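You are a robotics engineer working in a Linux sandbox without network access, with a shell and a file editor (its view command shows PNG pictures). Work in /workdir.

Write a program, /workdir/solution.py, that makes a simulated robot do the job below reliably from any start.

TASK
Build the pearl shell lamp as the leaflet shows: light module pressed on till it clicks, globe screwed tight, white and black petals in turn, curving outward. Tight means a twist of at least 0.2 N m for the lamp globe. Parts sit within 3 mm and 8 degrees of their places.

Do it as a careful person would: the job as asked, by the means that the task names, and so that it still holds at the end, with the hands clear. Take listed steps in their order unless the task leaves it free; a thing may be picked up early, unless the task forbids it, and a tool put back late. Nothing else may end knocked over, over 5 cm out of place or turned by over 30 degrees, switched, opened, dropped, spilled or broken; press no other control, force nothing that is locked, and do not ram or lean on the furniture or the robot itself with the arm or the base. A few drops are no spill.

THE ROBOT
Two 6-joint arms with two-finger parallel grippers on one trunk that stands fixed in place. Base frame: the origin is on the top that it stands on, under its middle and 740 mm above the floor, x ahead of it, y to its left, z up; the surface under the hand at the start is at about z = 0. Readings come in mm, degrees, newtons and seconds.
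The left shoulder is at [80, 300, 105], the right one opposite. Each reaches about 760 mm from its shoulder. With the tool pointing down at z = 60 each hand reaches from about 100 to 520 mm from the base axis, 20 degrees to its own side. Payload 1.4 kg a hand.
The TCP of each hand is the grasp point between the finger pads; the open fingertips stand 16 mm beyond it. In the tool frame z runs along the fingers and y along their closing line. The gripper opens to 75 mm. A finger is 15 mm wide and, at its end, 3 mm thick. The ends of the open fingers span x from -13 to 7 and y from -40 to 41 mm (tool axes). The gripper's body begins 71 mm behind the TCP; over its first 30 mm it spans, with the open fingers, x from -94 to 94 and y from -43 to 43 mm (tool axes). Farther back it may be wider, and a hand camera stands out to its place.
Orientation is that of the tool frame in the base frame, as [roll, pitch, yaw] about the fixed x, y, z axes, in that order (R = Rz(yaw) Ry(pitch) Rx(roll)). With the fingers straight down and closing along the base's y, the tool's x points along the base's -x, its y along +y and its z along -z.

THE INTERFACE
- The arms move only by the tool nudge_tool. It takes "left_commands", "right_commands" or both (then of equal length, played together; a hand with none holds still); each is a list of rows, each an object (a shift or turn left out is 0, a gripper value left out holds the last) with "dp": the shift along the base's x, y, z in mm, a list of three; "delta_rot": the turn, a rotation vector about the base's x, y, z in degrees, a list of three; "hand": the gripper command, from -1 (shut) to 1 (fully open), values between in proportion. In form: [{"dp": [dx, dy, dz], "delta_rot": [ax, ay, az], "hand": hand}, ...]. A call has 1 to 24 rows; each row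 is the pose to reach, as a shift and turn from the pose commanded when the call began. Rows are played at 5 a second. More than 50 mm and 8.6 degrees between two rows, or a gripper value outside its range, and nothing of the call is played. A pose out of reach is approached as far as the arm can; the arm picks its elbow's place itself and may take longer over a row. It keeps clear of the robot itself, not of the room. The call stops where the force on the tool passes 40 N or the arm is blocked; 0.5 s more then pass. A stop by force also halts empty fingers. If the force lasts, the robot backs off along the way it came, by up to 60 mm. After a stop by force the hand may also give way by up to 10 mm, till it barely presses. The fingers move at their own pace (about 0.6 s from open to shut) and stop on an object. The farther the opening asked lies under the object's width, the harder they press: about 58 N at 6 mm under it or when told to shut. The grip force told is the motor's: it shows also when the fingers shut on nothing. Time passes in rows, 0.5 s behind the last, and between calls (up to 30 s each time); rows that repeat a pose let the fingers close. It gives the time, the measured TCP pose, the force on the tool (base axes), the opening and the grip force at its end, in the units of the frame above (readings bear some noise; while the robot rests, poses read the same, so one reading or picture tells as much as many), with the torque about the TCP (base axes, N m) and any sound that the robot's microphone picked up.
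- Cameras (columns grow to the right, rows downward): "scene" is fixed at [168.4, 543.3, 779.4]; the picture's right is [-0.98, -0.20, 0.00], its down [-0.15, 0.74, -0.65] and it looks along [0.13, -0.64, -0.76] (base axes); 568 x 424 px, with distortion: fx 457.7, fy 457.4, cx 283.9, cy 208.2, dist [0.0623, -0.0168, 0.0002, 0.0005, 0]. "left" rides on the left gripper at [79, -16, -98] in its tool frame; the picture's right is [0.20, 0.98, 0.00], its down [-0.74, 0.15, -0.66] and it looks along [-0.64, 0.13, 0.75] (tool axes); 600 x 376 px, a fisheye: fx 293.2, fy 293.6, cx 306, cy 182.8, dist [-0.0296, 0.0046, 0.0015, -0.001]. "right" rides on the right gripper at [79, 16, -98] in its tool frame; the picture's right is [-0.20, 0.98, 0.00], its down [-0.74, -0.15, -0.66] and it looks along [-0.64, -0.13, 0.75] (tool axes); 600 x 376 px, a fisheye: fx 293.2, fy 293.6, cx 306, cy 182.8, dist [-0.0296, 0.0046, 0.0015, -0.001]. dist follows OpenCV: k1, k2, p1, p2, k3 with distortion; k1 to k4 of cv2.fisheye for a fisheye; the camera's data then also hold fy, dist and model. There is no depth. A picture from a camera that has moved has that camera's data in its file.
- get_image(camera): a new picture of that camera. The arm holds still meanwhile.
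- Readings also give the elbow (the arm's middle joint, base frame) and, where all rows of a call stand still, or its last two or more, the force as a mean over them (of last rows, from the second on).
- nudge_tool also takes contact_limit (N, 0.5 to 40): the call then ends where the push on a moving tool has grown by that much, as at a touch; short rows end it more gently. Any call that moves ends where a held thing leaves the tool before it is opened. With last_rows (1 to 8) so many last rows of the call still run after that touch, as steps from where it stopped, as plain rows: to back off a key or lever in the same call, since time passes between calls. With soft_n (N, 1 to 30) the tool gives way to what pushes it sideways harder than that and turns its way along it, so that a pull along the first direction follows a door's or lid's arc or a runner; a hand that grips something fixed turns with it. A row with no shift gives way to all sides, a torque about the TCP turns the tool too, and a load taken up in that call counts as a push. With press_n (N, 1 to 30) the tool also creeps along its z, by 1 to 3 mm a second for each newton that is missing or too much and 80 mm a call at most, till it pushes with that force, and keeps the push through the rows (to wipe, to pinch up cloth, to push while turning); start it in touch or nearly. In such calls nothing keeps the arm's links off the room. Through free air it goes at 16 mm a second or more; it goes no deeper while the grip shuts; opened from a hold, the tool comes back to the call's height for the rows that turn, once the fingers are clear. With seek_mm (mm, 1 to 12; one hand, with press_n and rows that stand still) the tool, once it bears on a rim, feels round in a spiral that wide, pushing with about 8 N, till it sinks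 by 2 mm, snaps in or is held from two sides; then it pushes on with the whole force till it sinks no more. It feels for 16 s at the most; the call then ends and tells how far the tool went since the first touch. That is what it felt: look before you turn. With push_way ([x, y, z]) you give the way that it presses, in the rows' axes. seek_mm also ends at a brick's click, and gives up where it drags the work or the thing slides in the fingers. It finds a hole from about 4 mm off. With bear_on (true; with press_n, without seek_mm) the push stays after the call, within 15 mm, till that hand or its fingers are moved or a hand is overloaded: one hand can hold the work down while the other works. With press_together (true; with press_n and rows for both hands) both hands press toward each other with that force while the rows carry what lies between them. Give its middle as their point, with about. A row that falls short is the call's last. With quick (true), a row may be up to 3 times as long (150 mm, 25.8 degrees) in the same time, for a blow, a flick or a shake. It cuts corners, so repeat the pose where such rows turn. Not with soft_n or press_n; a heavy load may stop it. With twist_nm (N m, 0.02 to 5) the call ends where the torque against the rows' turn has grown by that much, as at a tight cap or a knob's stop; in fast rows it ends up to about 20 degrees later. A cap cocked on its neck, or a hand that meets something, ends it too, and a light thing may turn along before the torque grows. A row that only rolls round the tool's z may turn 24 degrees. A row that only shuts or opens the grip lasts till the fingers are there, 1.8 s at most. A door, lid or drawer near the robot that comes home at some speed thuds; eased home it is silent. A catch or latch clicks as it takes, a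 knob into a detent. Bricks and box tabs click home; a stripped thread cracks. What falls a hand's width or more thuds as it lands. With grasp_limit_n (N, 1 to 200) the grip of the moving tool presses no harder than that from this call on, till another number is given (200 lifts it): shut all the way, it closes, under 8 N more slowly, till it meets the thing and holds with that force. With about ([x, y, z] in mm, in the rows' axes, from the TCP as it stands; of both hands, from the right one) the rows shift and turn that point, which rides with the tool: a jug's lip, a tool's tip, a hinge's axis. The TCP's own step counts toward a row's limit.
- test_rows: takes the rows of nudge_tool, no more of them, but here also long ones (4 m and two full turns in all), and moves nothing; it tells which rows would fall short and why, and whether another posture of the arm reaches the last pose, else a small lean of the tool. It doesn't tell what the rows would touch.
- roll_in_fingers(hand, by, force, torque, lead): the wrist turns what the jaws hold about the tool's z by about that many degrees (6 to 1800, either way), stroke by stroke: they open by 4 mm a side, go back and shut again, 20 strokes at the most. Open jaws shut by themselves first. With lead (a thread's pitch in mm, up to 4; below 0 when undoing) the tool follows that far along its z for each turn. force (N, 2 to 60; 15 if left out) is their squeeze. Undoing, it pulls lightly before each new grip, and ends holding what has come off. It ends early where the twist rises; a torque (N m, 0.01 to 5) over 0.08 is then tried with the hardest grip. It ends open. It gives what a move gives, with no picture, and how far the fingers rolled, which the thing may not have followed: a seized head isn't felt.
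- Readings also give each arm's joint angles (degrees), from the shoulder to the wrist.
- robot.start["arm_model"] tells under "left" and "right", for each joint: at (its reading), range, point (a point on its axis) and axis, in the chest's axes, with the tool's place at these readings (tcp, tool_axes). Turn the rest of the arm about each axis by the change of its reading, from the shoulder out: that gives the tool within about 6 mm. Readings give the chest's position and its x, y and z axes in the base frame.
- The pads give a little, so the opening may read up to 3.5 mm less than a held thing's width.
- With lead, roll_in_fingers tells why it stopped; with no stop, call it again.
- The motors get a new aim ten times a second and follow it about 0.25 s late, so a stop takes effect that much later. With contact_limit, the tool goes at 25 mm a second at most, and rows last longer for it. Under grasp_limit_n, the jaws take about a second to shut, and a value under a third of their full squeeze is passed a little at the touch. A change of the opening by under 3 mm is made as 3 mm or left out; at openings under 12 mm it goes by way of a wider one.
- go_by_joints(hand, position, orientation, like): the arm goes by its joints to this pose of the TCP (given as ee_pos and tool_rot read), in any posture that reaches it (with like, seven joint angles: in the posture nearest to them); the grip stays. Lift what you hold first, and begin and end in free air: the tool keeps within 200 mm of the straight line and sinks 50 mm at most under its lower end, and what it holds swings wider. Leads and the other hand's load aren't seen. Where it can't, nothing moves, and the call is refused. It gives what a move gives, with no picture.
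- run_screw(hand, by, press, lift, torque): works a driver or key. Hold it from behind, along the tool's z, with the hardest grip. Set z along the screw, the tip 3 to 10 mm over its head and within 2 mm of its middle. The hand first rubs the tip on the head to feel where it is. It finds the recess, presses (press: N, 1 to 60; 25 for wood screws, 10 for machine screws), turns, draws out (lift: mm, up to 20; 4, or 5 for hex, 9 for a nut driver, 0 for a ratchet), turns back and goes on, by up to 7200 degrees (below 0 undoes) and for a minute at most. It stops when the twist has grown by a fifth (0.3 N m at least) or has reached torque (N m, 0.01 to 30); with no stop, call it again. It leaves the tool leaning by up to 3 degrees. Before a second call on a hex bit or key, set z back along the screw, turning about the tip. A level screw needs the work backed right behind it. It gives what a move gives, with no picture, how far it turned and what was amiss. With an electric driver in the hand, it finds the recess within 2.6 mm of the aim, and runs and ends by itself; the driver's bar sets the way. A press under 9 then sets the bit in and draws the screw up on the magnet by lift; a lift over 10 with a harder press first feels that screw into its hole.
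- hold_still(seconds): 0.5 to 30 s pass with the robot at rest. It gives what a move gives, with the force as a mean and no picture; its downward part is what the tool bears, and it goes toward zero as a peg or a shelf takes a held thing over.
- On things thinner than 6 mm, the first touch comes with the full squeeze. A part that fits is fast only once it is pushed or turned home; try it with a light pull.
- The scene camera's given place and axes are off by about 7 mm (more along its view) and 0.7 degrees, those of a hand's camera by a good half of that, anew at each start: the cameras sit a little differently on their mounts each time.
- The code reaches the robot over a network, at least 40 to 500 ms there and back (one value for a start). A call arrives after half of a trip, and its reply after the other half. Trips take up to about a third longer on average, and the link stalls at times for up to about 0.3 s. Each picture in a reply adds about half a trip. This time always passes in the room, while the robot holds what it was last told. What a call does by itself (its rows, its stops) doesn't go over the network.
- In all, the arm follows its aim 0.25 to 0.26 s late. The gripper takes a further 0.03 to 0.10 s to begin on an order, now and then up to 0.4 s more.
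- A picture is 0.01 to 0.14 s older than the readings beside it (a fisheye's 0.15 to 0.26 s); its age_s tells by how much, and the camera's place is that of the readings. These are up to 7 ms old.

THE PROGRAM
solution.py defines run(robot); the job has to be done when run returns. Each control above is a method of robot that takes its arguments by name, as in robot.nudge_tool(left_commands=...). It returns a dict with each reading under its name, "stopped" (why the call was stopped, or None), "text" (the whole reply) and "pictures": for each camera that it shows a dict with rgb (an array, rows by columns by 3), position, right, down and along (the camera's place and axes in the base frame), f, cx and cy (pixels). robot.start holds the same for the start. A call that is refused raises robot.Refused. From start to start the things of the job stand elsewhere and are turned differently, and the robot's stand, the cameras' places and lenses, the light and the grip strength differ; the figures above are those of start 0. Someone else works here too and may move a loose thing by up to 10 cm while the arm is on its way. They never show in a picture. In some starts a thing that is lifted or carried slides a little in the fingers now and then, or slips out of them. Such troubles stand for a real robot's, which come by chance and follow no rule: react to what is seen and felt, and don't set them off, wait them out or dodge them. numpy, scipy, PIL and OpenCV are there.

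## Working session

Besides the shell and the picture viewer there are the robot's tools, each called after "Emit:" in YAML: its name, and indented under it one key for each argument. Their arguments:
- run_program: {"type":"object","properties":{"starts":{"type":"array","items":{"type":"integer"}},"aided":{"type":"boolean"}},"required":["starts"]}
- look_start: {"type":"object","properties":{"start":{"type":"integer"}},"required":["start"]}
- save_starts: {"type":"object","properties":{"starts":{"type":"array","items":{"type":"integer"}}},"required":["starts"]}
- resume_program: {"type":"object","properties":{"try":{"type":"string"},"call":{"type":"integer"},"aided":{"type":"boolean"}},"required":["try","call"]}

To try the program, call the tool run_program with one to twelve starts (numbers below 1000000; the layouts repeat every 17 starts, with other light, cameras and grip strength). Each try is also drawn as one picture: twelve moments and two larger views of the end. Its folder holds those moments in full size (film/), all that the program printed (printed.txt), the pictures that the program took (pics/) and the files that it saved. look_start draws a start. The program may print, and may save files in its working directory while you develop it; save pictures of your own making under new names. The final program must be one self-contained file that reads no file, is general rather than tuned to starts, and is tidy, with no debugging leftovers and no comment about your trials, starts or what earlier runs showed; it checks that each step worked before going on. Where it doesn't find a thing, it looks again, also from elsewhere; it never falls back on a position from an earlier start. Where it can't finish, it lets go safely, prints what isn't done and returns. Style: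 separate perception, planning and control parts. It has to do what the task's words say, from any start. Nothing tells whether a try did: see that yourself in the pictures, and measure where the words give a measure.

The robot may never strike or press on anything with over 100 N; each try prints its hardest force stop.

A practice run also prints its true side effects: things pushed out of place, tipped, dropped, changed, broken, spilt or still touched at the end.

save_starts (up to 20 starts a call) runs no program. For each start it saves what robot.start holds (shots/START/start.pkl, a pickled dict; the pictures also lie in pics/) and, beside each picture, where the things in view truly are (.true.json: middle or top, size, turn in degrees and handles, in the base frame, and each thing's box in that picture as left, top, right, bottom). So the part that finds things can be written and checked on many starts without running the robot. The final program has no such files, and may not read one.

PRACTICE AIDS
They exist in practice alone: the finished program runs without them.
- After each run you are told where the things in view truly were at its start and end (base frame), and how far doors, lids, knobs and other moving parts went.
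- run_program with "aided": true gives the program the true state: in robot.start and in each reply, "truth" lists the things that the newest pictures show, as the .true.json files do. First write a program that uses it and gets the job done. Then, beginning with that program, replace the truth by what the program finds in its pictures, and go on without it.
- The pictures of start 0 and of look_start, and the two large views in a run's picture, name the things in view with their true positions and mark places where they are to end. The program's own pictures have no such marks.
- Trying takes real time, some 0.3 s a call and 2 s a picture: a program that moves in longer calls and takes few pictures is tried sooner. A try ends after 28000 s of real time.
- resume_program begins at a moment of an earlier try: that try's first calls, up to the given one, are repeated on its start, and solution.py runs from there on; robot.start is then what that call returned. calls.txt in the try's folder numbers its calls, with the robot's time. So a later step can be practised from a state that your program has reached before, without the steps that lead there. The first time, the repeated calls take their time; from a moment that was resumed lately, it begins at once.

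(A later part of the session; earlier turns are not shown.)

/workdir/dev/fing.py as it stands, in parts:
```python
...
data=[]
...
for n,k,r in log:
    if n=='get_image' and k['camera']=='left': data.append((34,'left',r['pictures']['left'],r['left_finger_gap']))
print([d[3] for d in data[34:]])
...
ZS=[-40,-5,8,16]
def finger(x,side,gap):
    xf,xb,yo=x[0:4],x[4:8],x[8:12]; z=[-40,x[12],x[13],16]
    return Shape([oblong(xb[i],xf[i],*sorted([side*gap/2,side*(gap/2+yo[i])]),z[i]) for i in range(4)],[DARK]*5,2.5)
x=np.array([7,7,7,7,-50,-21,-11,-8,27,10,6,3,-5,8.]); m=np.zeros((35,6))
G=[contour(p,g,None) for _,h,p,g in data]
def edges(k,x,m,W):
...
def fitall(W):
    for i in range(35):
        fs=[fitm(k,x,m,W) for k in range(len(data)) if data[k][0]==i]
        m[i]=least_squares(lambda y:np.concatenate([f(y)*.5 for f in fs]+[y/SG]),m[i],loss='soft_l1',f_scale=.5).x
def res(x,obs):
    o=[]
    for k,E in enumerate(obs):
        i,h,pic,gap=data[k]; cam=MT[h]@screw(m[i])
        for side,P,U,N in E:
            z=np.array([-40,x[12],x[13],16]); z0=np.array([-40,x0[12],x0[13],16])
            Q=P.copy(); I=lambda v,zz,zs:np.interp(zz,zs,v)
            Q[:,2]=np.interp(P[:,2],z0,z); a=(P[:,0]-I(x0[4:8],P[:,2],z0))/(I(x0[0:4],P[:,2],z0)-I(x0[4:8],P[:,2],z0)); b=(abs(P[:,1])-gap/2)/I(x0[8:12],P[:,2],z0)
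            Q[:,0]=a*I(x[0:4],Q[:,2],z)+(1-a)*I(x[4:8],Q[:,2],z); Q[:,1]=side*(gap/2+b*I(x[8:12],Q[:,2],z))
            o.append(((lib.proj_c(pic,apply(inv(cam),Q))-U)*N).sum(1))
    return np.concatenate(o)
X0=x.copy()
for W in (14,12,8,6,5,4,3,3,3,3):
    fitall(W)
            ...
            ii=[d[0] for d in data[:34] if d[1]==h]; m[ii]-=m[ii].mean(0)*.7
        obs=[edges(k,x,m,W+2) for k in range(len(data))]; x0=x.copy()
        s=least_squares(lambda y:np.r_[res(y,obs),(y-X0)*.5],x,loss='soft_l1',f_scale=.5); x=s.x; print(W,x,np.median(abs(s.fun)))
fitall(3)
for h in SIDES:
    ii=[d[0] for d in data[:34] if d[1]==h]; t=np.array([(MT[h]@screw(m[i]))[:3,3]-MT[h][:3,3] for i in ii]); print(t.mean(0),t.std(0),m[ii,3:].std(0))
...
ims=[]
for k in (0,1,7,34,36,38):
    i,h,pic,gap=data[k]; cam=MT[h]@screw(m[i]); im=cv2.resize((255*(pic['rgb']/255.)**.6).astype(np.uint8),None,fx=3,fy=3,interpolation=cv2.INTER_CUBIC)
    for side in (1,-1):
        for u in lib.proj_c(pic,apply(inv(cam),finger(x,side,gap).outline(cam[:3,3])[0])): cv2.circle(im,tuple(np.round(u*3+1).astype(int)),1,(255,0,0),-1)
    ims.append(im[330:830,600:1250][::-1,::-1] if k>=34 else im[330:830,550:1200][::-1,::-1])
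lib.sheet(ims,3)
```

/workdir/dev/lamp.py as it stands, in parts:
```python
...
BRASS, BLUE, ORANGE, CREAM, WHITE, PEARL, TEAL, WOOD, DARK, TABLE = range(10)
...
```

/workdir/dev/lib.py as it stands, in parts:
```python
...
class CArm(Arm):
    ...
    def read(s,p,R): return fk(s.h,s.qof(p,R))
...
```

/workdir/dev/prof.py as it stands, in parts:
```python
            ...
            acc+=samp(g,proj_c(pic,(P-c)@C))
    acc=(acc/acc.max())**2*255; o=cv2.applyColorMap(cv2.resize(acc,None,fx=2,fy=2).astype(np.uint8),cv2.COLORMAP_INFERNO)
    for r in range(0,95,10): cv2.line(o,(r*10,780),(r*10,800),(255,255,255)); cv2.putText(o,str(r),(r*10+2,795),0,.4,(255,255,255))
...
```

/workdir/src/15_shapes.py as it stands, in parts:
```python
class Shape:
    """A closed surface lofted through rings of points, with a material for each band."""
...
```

View /workdir/view/a.png

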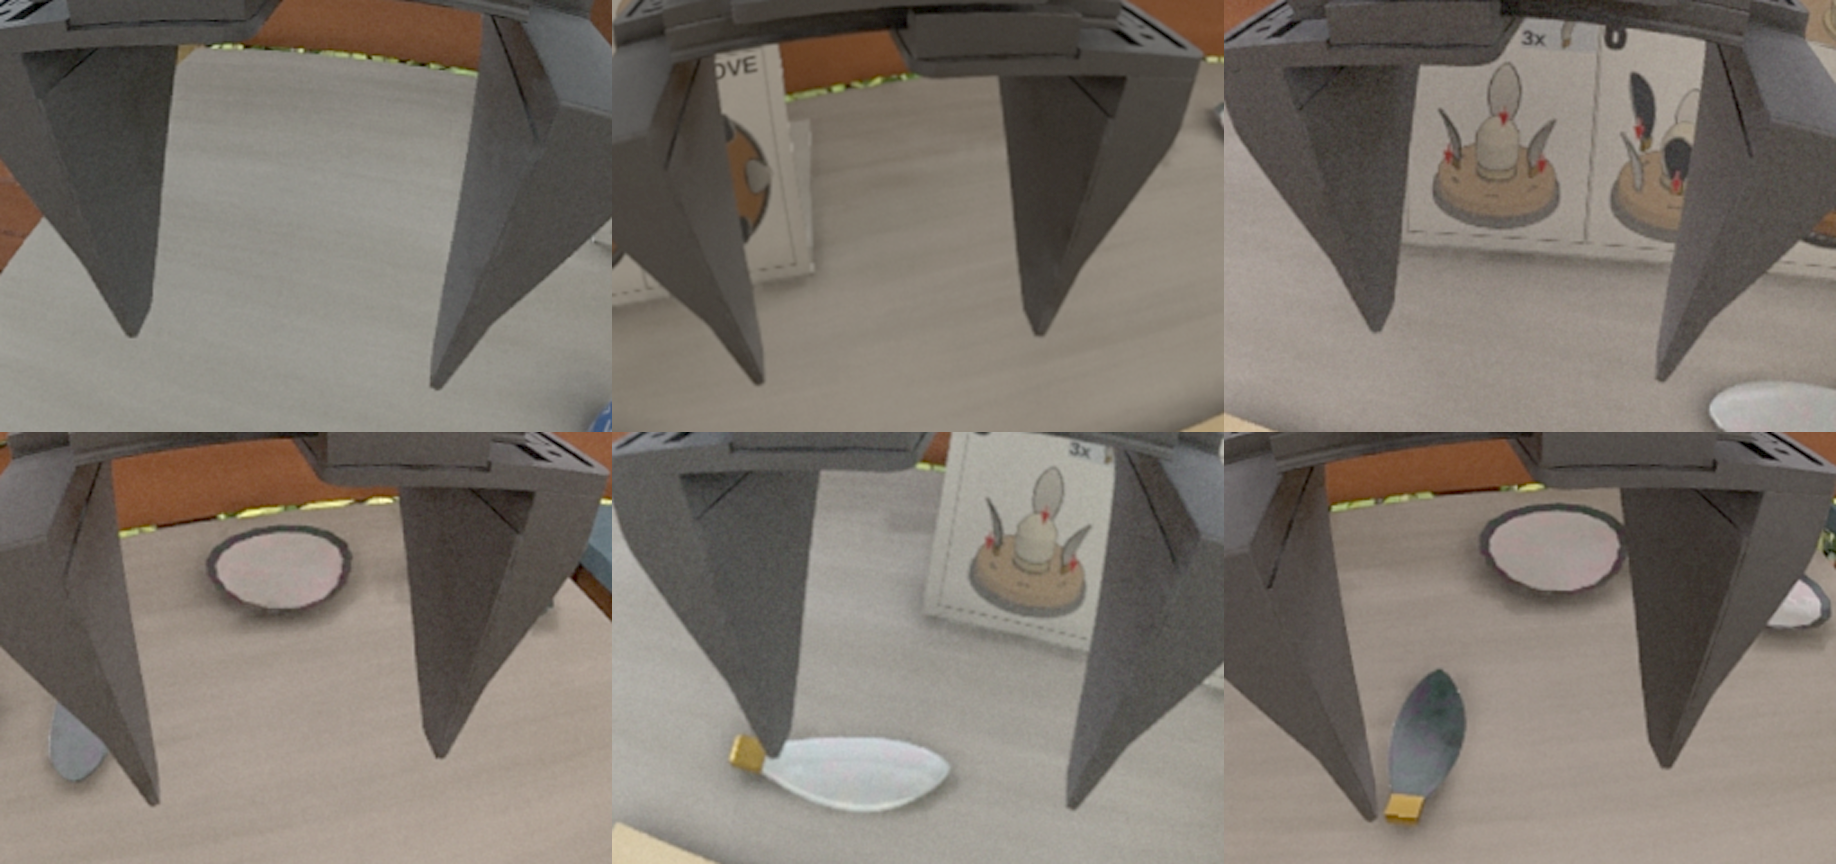

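```bash
cd /workdir/dev; rm -f ../view/a.png; python3 - <<'E'
s=open('fing.py').read()
s=s.replace("    if n=='get_image' and k['camera']=='left': data.append((34,'left',r['pictures']['left'],r['left_finger_gap']))","    if 'left_finger_gap' in r: gp=r['left_finger_gap']\n    if n=='get_image' and k['camera']=='left': data.append((34,'left',r['pictures']['left'],gp))")
open('fing.py','w').write(s)
E
time python3 fing.py
```

```text
[75.0, 75.0, 75.0, 75.0, 56.1, 38.1, 18.9, 0.0, 75.0]
8 [  0.72   4.66   5.06   7.89 -46.71 -22.23 -11.09  -5.54  29.81   9.13   6.2    2.29  -5.28   9.57] 0.8544225074396441
6 [  1.82   4.12   5.58   6.79 -46.88 -23.12 -11.38  -4.23  25.74   9.16   5.2    2.64  -6.32   8.82] 0.587014938651078
5 [  3.4    4.58   5.73   6.37 -47.13 -23.94 -12.32  -4.12  23.26   8.56   5.08   2.81  -7.43   7.63] 0.5041143888935982
4 [  4.42   4.7    5.93   6.19 -47.16 -24.13 -13.16  -4.15  21.85   8.35   4.94   2.92  -7.67   6.76] 0.4375871079180407
3 [  5.08   4.72   5.69   6.12 -47.27 -24.24 -13.92  -4.22  20.98   8.36   5.28   2.96  -7.94   5.87] 0.4004633755089126
3 [  5.45   4.75   5.69   6.09 -47.29 -24.3  -14.45  -4.19  20.48   8.32   5.35   2.96  -8.04   5.34] 0.3858330940024738
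3 [  5.81   4.79   5.65   6.08 -47.28 -24.25 -14.85  -4.2   20.01   8.21   5.46   2.97  -7.95   4.88] 0.377874213093359
3 [  5.96   4.84   5.68   6.06 -47.27 -24.22 -15.1   -4.24  19.79   8.16   5.47   2.97  -7.95   4.56] 0.3838386875349011
[-1.01  0.79  1.9 ] [3.25 2.16 2.75] [0.06 0.03 0.15]
[0.14 0.14 0.34] [2.98 2.42 3.54] [0.06 0.06 0.17]
30 left [  81.37  -19.45 -101.82] [-0.16  0.48  0.12] [  81.48  -18.24 -106.12]
real	0m6.868s
user	0m10.128s
sys	0m0.128s
```

View /workdir/view/a.png

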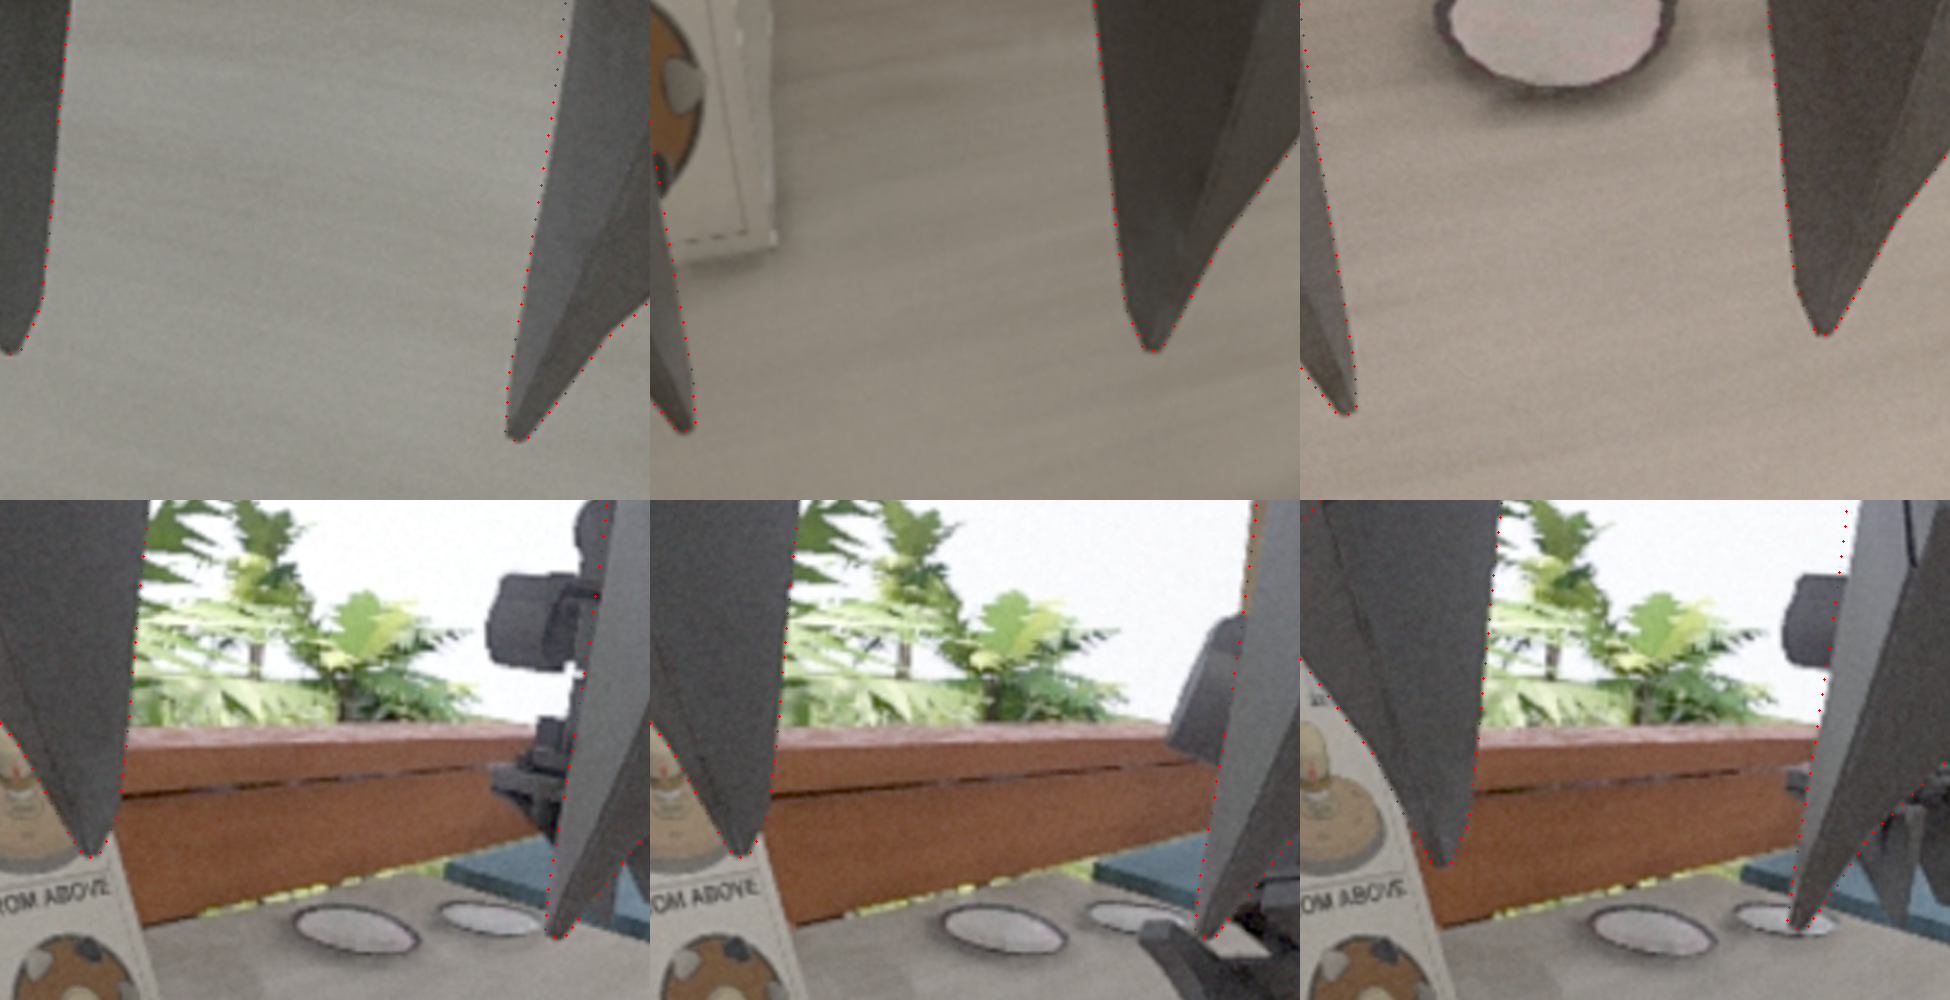

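```bash
cd /workdir/dev; rm -f ../view/a.png; python3 - <<'E'
s=open('fing.py').read()
a=s.index("def finger("); b=s.index("G=[contour")
s=s[:a]+'''def rings(x,side,gap):
    v=x[:24].reshape(4,6); z=[-40,x[24],x[25],16]
    R=np.array([[(xb,yib,zz),(xf,yif,zz),(xf,yof,zz),(xb,yob,zz)] for (xb,xf,yib,yif,yof,yob),zz in zip(v,z)]); R[...,1]=side*(R[...,1]+gap/2)
    return R if side>0 else R[:,::-1]
def finger(x,side,gap): return Shape(rings(x,side,gap),[DARK]*5,2.5)
x=np.array([-47,6,0,0,20,10, -24,6,0,0,8,6, -14,6,0,0,5,4, -5,6,0,0,3,3, -8,5.]); m=np.zeros((35,6))
'''+s[b:]
a=s.index("            z=np.array([-40,x[12]"); b=s.index("            o.append(((lib")
s=s[:a]+'''            R0=rings(x0,side,gap).reshape(-1,3); key=(k,side)
            if key not in WT:
                Eg=[(i*4+j,i*4+4+j) for i in range(3) for j in range(4)]+[(i*4+j,i*4+(j+1)%4) for i in range(4) for j in range(4)]; Eg=np.array(Eg); A,B=R0[Eg[:,0]],R0[Eg[:,1]]
                t=np.clip(((P[:,None]-A)*(B-A)).sum(2)/((B-A)**2).sum(1),0,1); j=norm(A+t[...,None]*(B-A)-P[:,None],axis=2).argmin(1); W=np.zeros((len(P),16)); r=np.arange(len(P)); W[r,Eg[j,0]]=1-t[r,j]; W[r,Eg[j,1]]=t[r,j]; WT[key]=W
            Q=WT[key]@rings(x,side,gap).reshape(-1,3)
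'''+s[b:]
s=s.replace("; x0=x.copy()","; x0=x.copy(); WT={}").replace("(y-X0)*.5","(y-X0)*PW").replace("X0=x.copy()","X0=x.copy(); PW=np.full(26,.7); PW[[20,21]]=10; PW[[1,7,13,19]]=3").replace("print(W,x,np","print(W,np").replace("(14,12,8,6,5,4,3,3,3,3)","(14,12,8,6,5,4,4,4,3,3,3,3,3,3,3,3,3,3)").replace("fitall(3)\n","fitall(3); print(x[:24].reshape(4,6),x[24:])\n").replace("(0,1,7,34,36,38)","(0,1,7,38,40,41)").replace("fx=3,fy=3","fx=2,fy=2").replace("u*3+1","u*2+.5").replace("im[330:830,600:1250][::-1,::-1] if k>=34 else im[330:830,550:1200][::-1,::-1]","im[220:520,350:850][::-1,::-1]")
open('fing.py','w').write(s)
E
time python3 fing.py
```

```text
[75.0, 75.0, 75.0, 75.0, 56.1, 38.1, 18.9, 0.0, 75.0]
8 0.5479573317825575
6 0.5113420358415754
5 0.45895654505424877
4 0.43515621087039996
4 0.43039114152099894
4 0.4226039366857471
3 0.4238907398402818
3 0.4233704939285465
3 0.4284980871950815
3 0.43093307851312745
3 0.4244174782700223
3 0.4287616404346305
3 0.42433470681992713
3 0.42839300358745
3 0.4242517927265762
3 0.4316725955730104
[[-58.11   6.15   3.4   -0.75  19.26  10.  ]
 [-29.19   5.74   0.89   1.08   7.74   6.  ]
 [-17.31   5.77   0.64  -0.17   5.07   4.  ]
 [ -5.36   5.69   0.3    0.28   3.05   3.  ]] [-10.7    4.69]
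[-1.26  0.83  1.35] [3.26 2.15 2.74] [0.06 0.05 0.14]
[ 0.57  0.15 -0.32] [3.48 2.49 3.16] [0.08 0.05 0.17]
30 left [  81.33  -18.01 -102.73] [-0.02 -0.09  0.06] [  81.48  -18.24 -106.12]
real	0m16.121s
user	0m22.942s
sys	0m0.108s
```

View /workdir/view/a.png

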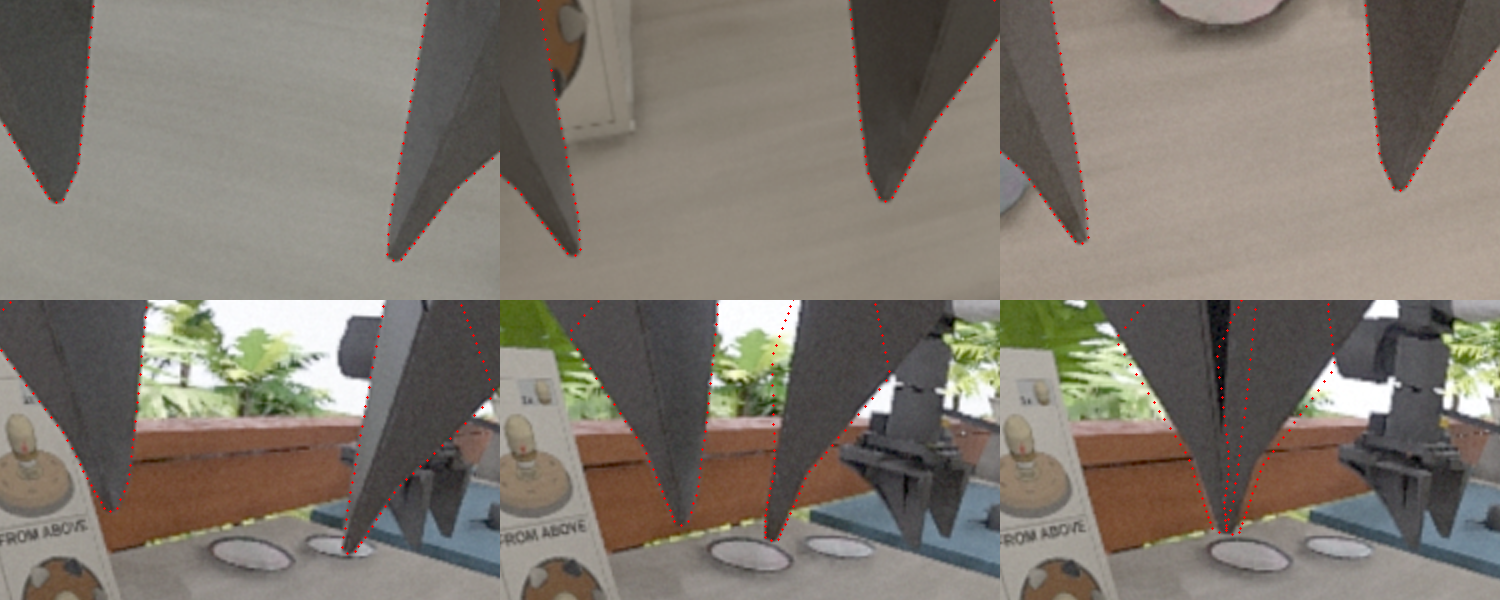

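```bash
cd /workdir; ls; ls dev src runs; cat build.sh
```

```text
build.sh
dev
pics
runs
shots
solution.py
src
start0
view
dev:
__pycache__
cal.py
cal2.py
cal3.py
cal4.py
cal5.py
cal_30.pkl
cal_49.pkl
feas.py
fing.py
hull.py
hullplan.pkl
kin.py
lamp.py
lib.py
mkcal.py
mont.py
o.sh
petal.npy
petfit.py
planhull.py
prof.py
sheet.py
stiff.py
stiff2.py
t1.py

runs:
002_start1
003_start7
004_start7
005_start7
006_start13
006_start30
007_start30
008_start30
009_start30
009_start49
010_start30
011_start30
012_start30
013_start30
014_start30
015_start30
016_start30
017_start30
018_start30
019_start30
020_start30
021_start30
022_start30
023_start30
024_start30
025_start30

src:
10_geometry.py
15_shapes.py
#!/bin/bash
cat /workdir/src/*.py > /workdir/dev/lamp.py
```

```bash
cd /workdir; cat src/10_geometry.py; cat src/15_shapes.py
```

```text
"""Builds the pearl shell lamp: battery, light module, globe, white petals, black petals.

Lengths are in mm and angles in degrees. A pose is a 4 x 4 matrix in the base frame.
The file has five parts: geometry, perception, planning, control and the job itself.
"""
import itertools
from dataclasses import dataclass, field

import cv2
import numpy as np
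from numpy.linalg import inv, norm
from scipy.optimize import least_squares
from scipy.spatial.transform import Rotation

# ======================================================================================
# GEOMETRY: poses, the arms' kinematics and the shapes of the things
# ======================================================================================

UP = np.array([0.0, 0.0, 1.0])
SIDES = {"left": 1.0, "right": -1.0}


def shift(x=0.0, y=0.0, z=0.0):
    """A translation; like turn, it takes arrays and then gives a stack of poses."""
    x, y, z = np.broadcast_arrays(x, y, z)
    pose = np.tile(np.eye(4), x.shape + (1, 1))
    pose[..., :3, 3] = np.stack([x, y, z], -1)
    return pose


def turn(axis, degrees):
    angle = np.radians(degrees)
    i, j = {"x": (1, 2), "y": (2, 0), "z": (0, 1)}[axis]
    pose = np.tile(np.eye(4), np.shape(angle) + (1, 1))
    pose[..., i, i] = pose[..., j, j] = np.cos(angle)
    pose[..., j, i] = np.sin(angle)
    pose[..., i, j] = -np.sin(angle)
    return pose


def make_pose(position, rotation):
    pose = np.eye(4)
    pose[:3, :3], pose[:3, 3] = rotation, position
    return pose


def screw(step):
    """The pose of a six-vector: a shift and a rotation vector."""
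    return make_pose(step[:3], cv2.Rodrigues(np.radians(np.asarray(step[3:], float)))[0])


def unscrew(pose):
    return np.r_[pose[:3, 3], Rotation.from_matrix(pose[:3, :3]).as_rotvec(degrees=True)]


def difference(goal, start):
    """The shift and the turn, both along the base's axes, that take start to goal."""
    return unscrew(make_pose(goal[:3, 3] - start[:3, 3], goal[:3, :3] @ start[:3, :3].T))


def stepped(pose, step):
    """The reverse of difference."""
    return make_pose(pose[:3, 3] + step[:3], screw(step)[:3, :3] @ pose[:3, :3])


def apply(pose, points):
    return np.asarray(points, float) @ np.swapaxes(pose[..., :3, :3], -1, -2) + (
        pose[..., None, :3, 3] if pose.ndim > 2 else pose[:3, 3])


def unit(vectors):
    return vectors / np.maximum(norm(vectors, axis=-1, keepdims=True), 1e-9)


def heading(vector):
    return np.degrees(np.arctan2(vector[..., 1], vector[..., 0]))


def angle_between(a, b):
    return np.degrees(np.arccos(np.clip(np.sum(unit(a) * unit(b), -1), -1, 1)))


def wrapped(degrees, period=360.0):
    return (degrees + period / 2) % period - period / 2


JOINT_MIN = np.array([-148.0, -88, 2, -88, 2, -118])
JOINT_MAX = np.array([173.0, 118, 175, 88, 178, 118])
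WRIST_TO_TOOL = shift(166.3, 0, -44) @ turn("y", 90)


def link_poses(side, joints):
    """The frames of the shoulder, the elbow, the forearm's end, the wrist and the tool."""
    q = np.moveaxis(np.asarray(joints, float), -1, 0)
    shoulder = shift(60, 300 * side, 105) @ turn("z", -side * q[0]) @ shift(20) @ turn("y", q[1])
    elbow = shoulder @ shift(z=264) @ turn("y", q[2] - 90)
    forearm = elbow @ shift(245, 0, 60) @ turn("y", q[3])
    wrist = forearm @ shift(74) @ turn("z", side * (q[4] - 90))
    return shoulder, elbow, forearm, wrist, wrist @ turn("x", -side * q[5]) @ WRIST_TO_TOOL


def inverse_kinematics(side, tool):
    """The joint angles for tool poses; NaN where the arm is too short."""
    wrist = tool @ inv(WRIST_TO_TOOL)
    centre = wrist[..., :3, 3] - [60, 300 * side, 105]
    azimuth = heading(centre)
    local = turn("z", -azimuth) @ wrist
    swing = np.degrees(np.arcsin(np.clip(local[..., 1, 0], -1, 1)))
    pitch = (np.degrees(np.arctan2(-local[..., 2, 0], local[..., 0, 0])) + 90) % 360 - 90
    rest = turn("z", -swing) @ turn("y", -pitch) @ local
    roll = np.degrees(np.arctan2(rest[..., 2, 1], rest[..., 1, 1]))
    out = np.hypot(centre[..., 0], centre[..., 1]) - 20 - 74 * np.cos(np.radians(pitch))
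    up = centre[..., 2] + 74 * np.sin(np.radians(pitch))
    upper, lower = 264.0, np.hypot(245, 60)
    cosine = (out ** 2 + up ** 2 - upper ** 2 - lower ** 2) / (2 * upper * lower)
    bend = np.arccos(np.where(abs(cosine) <= 1, cosine, np.nan))
    lean = np.degrees(np.arctan2(out, up) - np.arctan2(lower * np.sin(bend), upper + lower * cosine))
    elbow = np.degrees(bend + np.arctan2(60, 245))
    return np.stack([-side * azimuth, lean, elbow, pitch - lean - elbow + 90, 90 + side * swing, -side * roll], -1)


def joint_margin(joints):
    """How far the joint that is nearest to its limit is from it."""
    return np.nan_to_num(np.minimum(joints - JOINT_MIN, JOINT_MAX - joints).min(-1), nan=-99.0)


class Shape:
    """A closed surface lofted through rings of points, with a material for each band."""

    def __init__(self, rings, materials, spacing=3.0):
        rings = np.asarray(rings, float)
        caps = [np.broadcast_to(ring.mean(0), ring.shape)[None] for ring in (rings[0], rings[-1])]
        grid = np.concatenate([caps[0], rings, caps[1]])
        a, b = grid[:-1], np.roll(grid[:-1], -1, 1)
        d, c = grid[1:], np.roll(grid[1:], -1, 1)
        bands, around = a.shape[:2]
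        self.points = rings.reshape(-1, 3)
        self.middle = (self.points.min(0) + self.points.max(0)) / 2
        self.radius = norm(self.points - self.middle, axis=1).max()
        self.quads = np.stack([a, b, c, d], 2).reshape(-1, 4, 3)
        self.centres = self.quads.mean(1)
        self.normals = unit(np.cross(c - a, d - b)).reshape(-1, 3)
        self.materials = np.repeat(materials, around)
        face = np.arange(bands * around).reshape(bands, around)
        edges = [(a[1:-1], d[1:-1], face[1:-1], np.roll(face, 1, 1)[1:-1]), (a[1:], b[1:], face[1:], face[:-1])]
        start, end, one, other = (np.concatenate([e[k].reshape((-1,) + e[k].shape[2:]) for e in edges])
                                  for k in range(4))
        counts = np.maximum(np.round(norm(end - start, axis=1) / spacing), 1).astype(int)
        edge = np.repeat(np.arange(len(counts)), counts)
        along = np.concatenate([(np.arange(n) + 0.5) / n for n in counts])[:, None]
        self.edge_points = start[edge] + along * (end - start)[edge]
        self.edge_steps = (end - start)[edge] / counts[edge, None]
        self.edge_faces = np.stack([one[edge], other[edge]], 1)

    def facing(self, eye):
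        return np.sum(self.normals * (eye - self.centres), 1) > 0

    def hides(self, eye, points):
        """Which points lie behind this shape when seen from the eye (all in its own frame)."""
        front = self.facing(eye)
        corners = self.quads[front] - eye
        rays = points - eye
        within = np.ones((len(points), len(corners)), bool)
        for k in range(4):
            within &= rays @ np.cross(corners[:, k], corners[:, (k + 1) % 4]).T <= 0
        depth = np.sum(self.normals[front] * (self.centres[front] - eye), 1)
        return (within & ((rays - 1.5 * unit(rays)) @ self.normals[front].T < depth)).any(1)

    def outline(self, eye):
        """The visible points on the silhouette and on the borders between materials.

        Gives the points, the steps along the edge, the way out of the material, and the material.
        """
        faces = self.edge_faces
        front = self.facing(eye)[faces]
        border = front.all(1) & (self.materials[faces[:, 0]] != self.materials[faces[:, 1]])
        chosen = (front[:, 0] != front[:, 1]) | border
        faces, front, border = faces[chosen], front[chosen], border[chosen]
        first = np.where(border, self.materials[faces[:, 0]] < self.materials[faces[:, 1]], front[:, 0])
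        inner, outer = np.where(first, faces.T, faces.T[::-1])
        points, steps = self.edge_points[chosen], self.edge_steps[chosen]
        away = np.where(border[:, None], self.centres[outer] - self.centres[inner],
                        self.normals[inner] + self.normals[outer])
        outward = unit(np.cross(steps, points - eye))
        outward *= np.sign(np.sum(outward * away, 1))[:, None]
        seen = ~self.hides(eye, points + 0.3 * outward)
        return points[seen], steps[seen], outward[seen], self.materials[inner][seen]


BRASS, BLUE, ORANGE, CREAM, WHITE, PEARL, TEAL, WOOD, DARK, TABLE = range(10)


def turned_shape(profile, materials, around=32, spacing=3.0):
    """A body of revolution about z from (radius, height) pairs."""
    angles = np.arange(around) * 2 * np.pi / around
    return Shape([np.c_[r * np.cos(angles), r * np.sin(angles), np.full(around, z)] for r, z in profile],
                 materials, spacing)


def oblong(x0, x1, y0, y1, z):
    return [(x0, y0, z), (x1, y0, z), (x1, y1, z), (x0, y1, z)]
```

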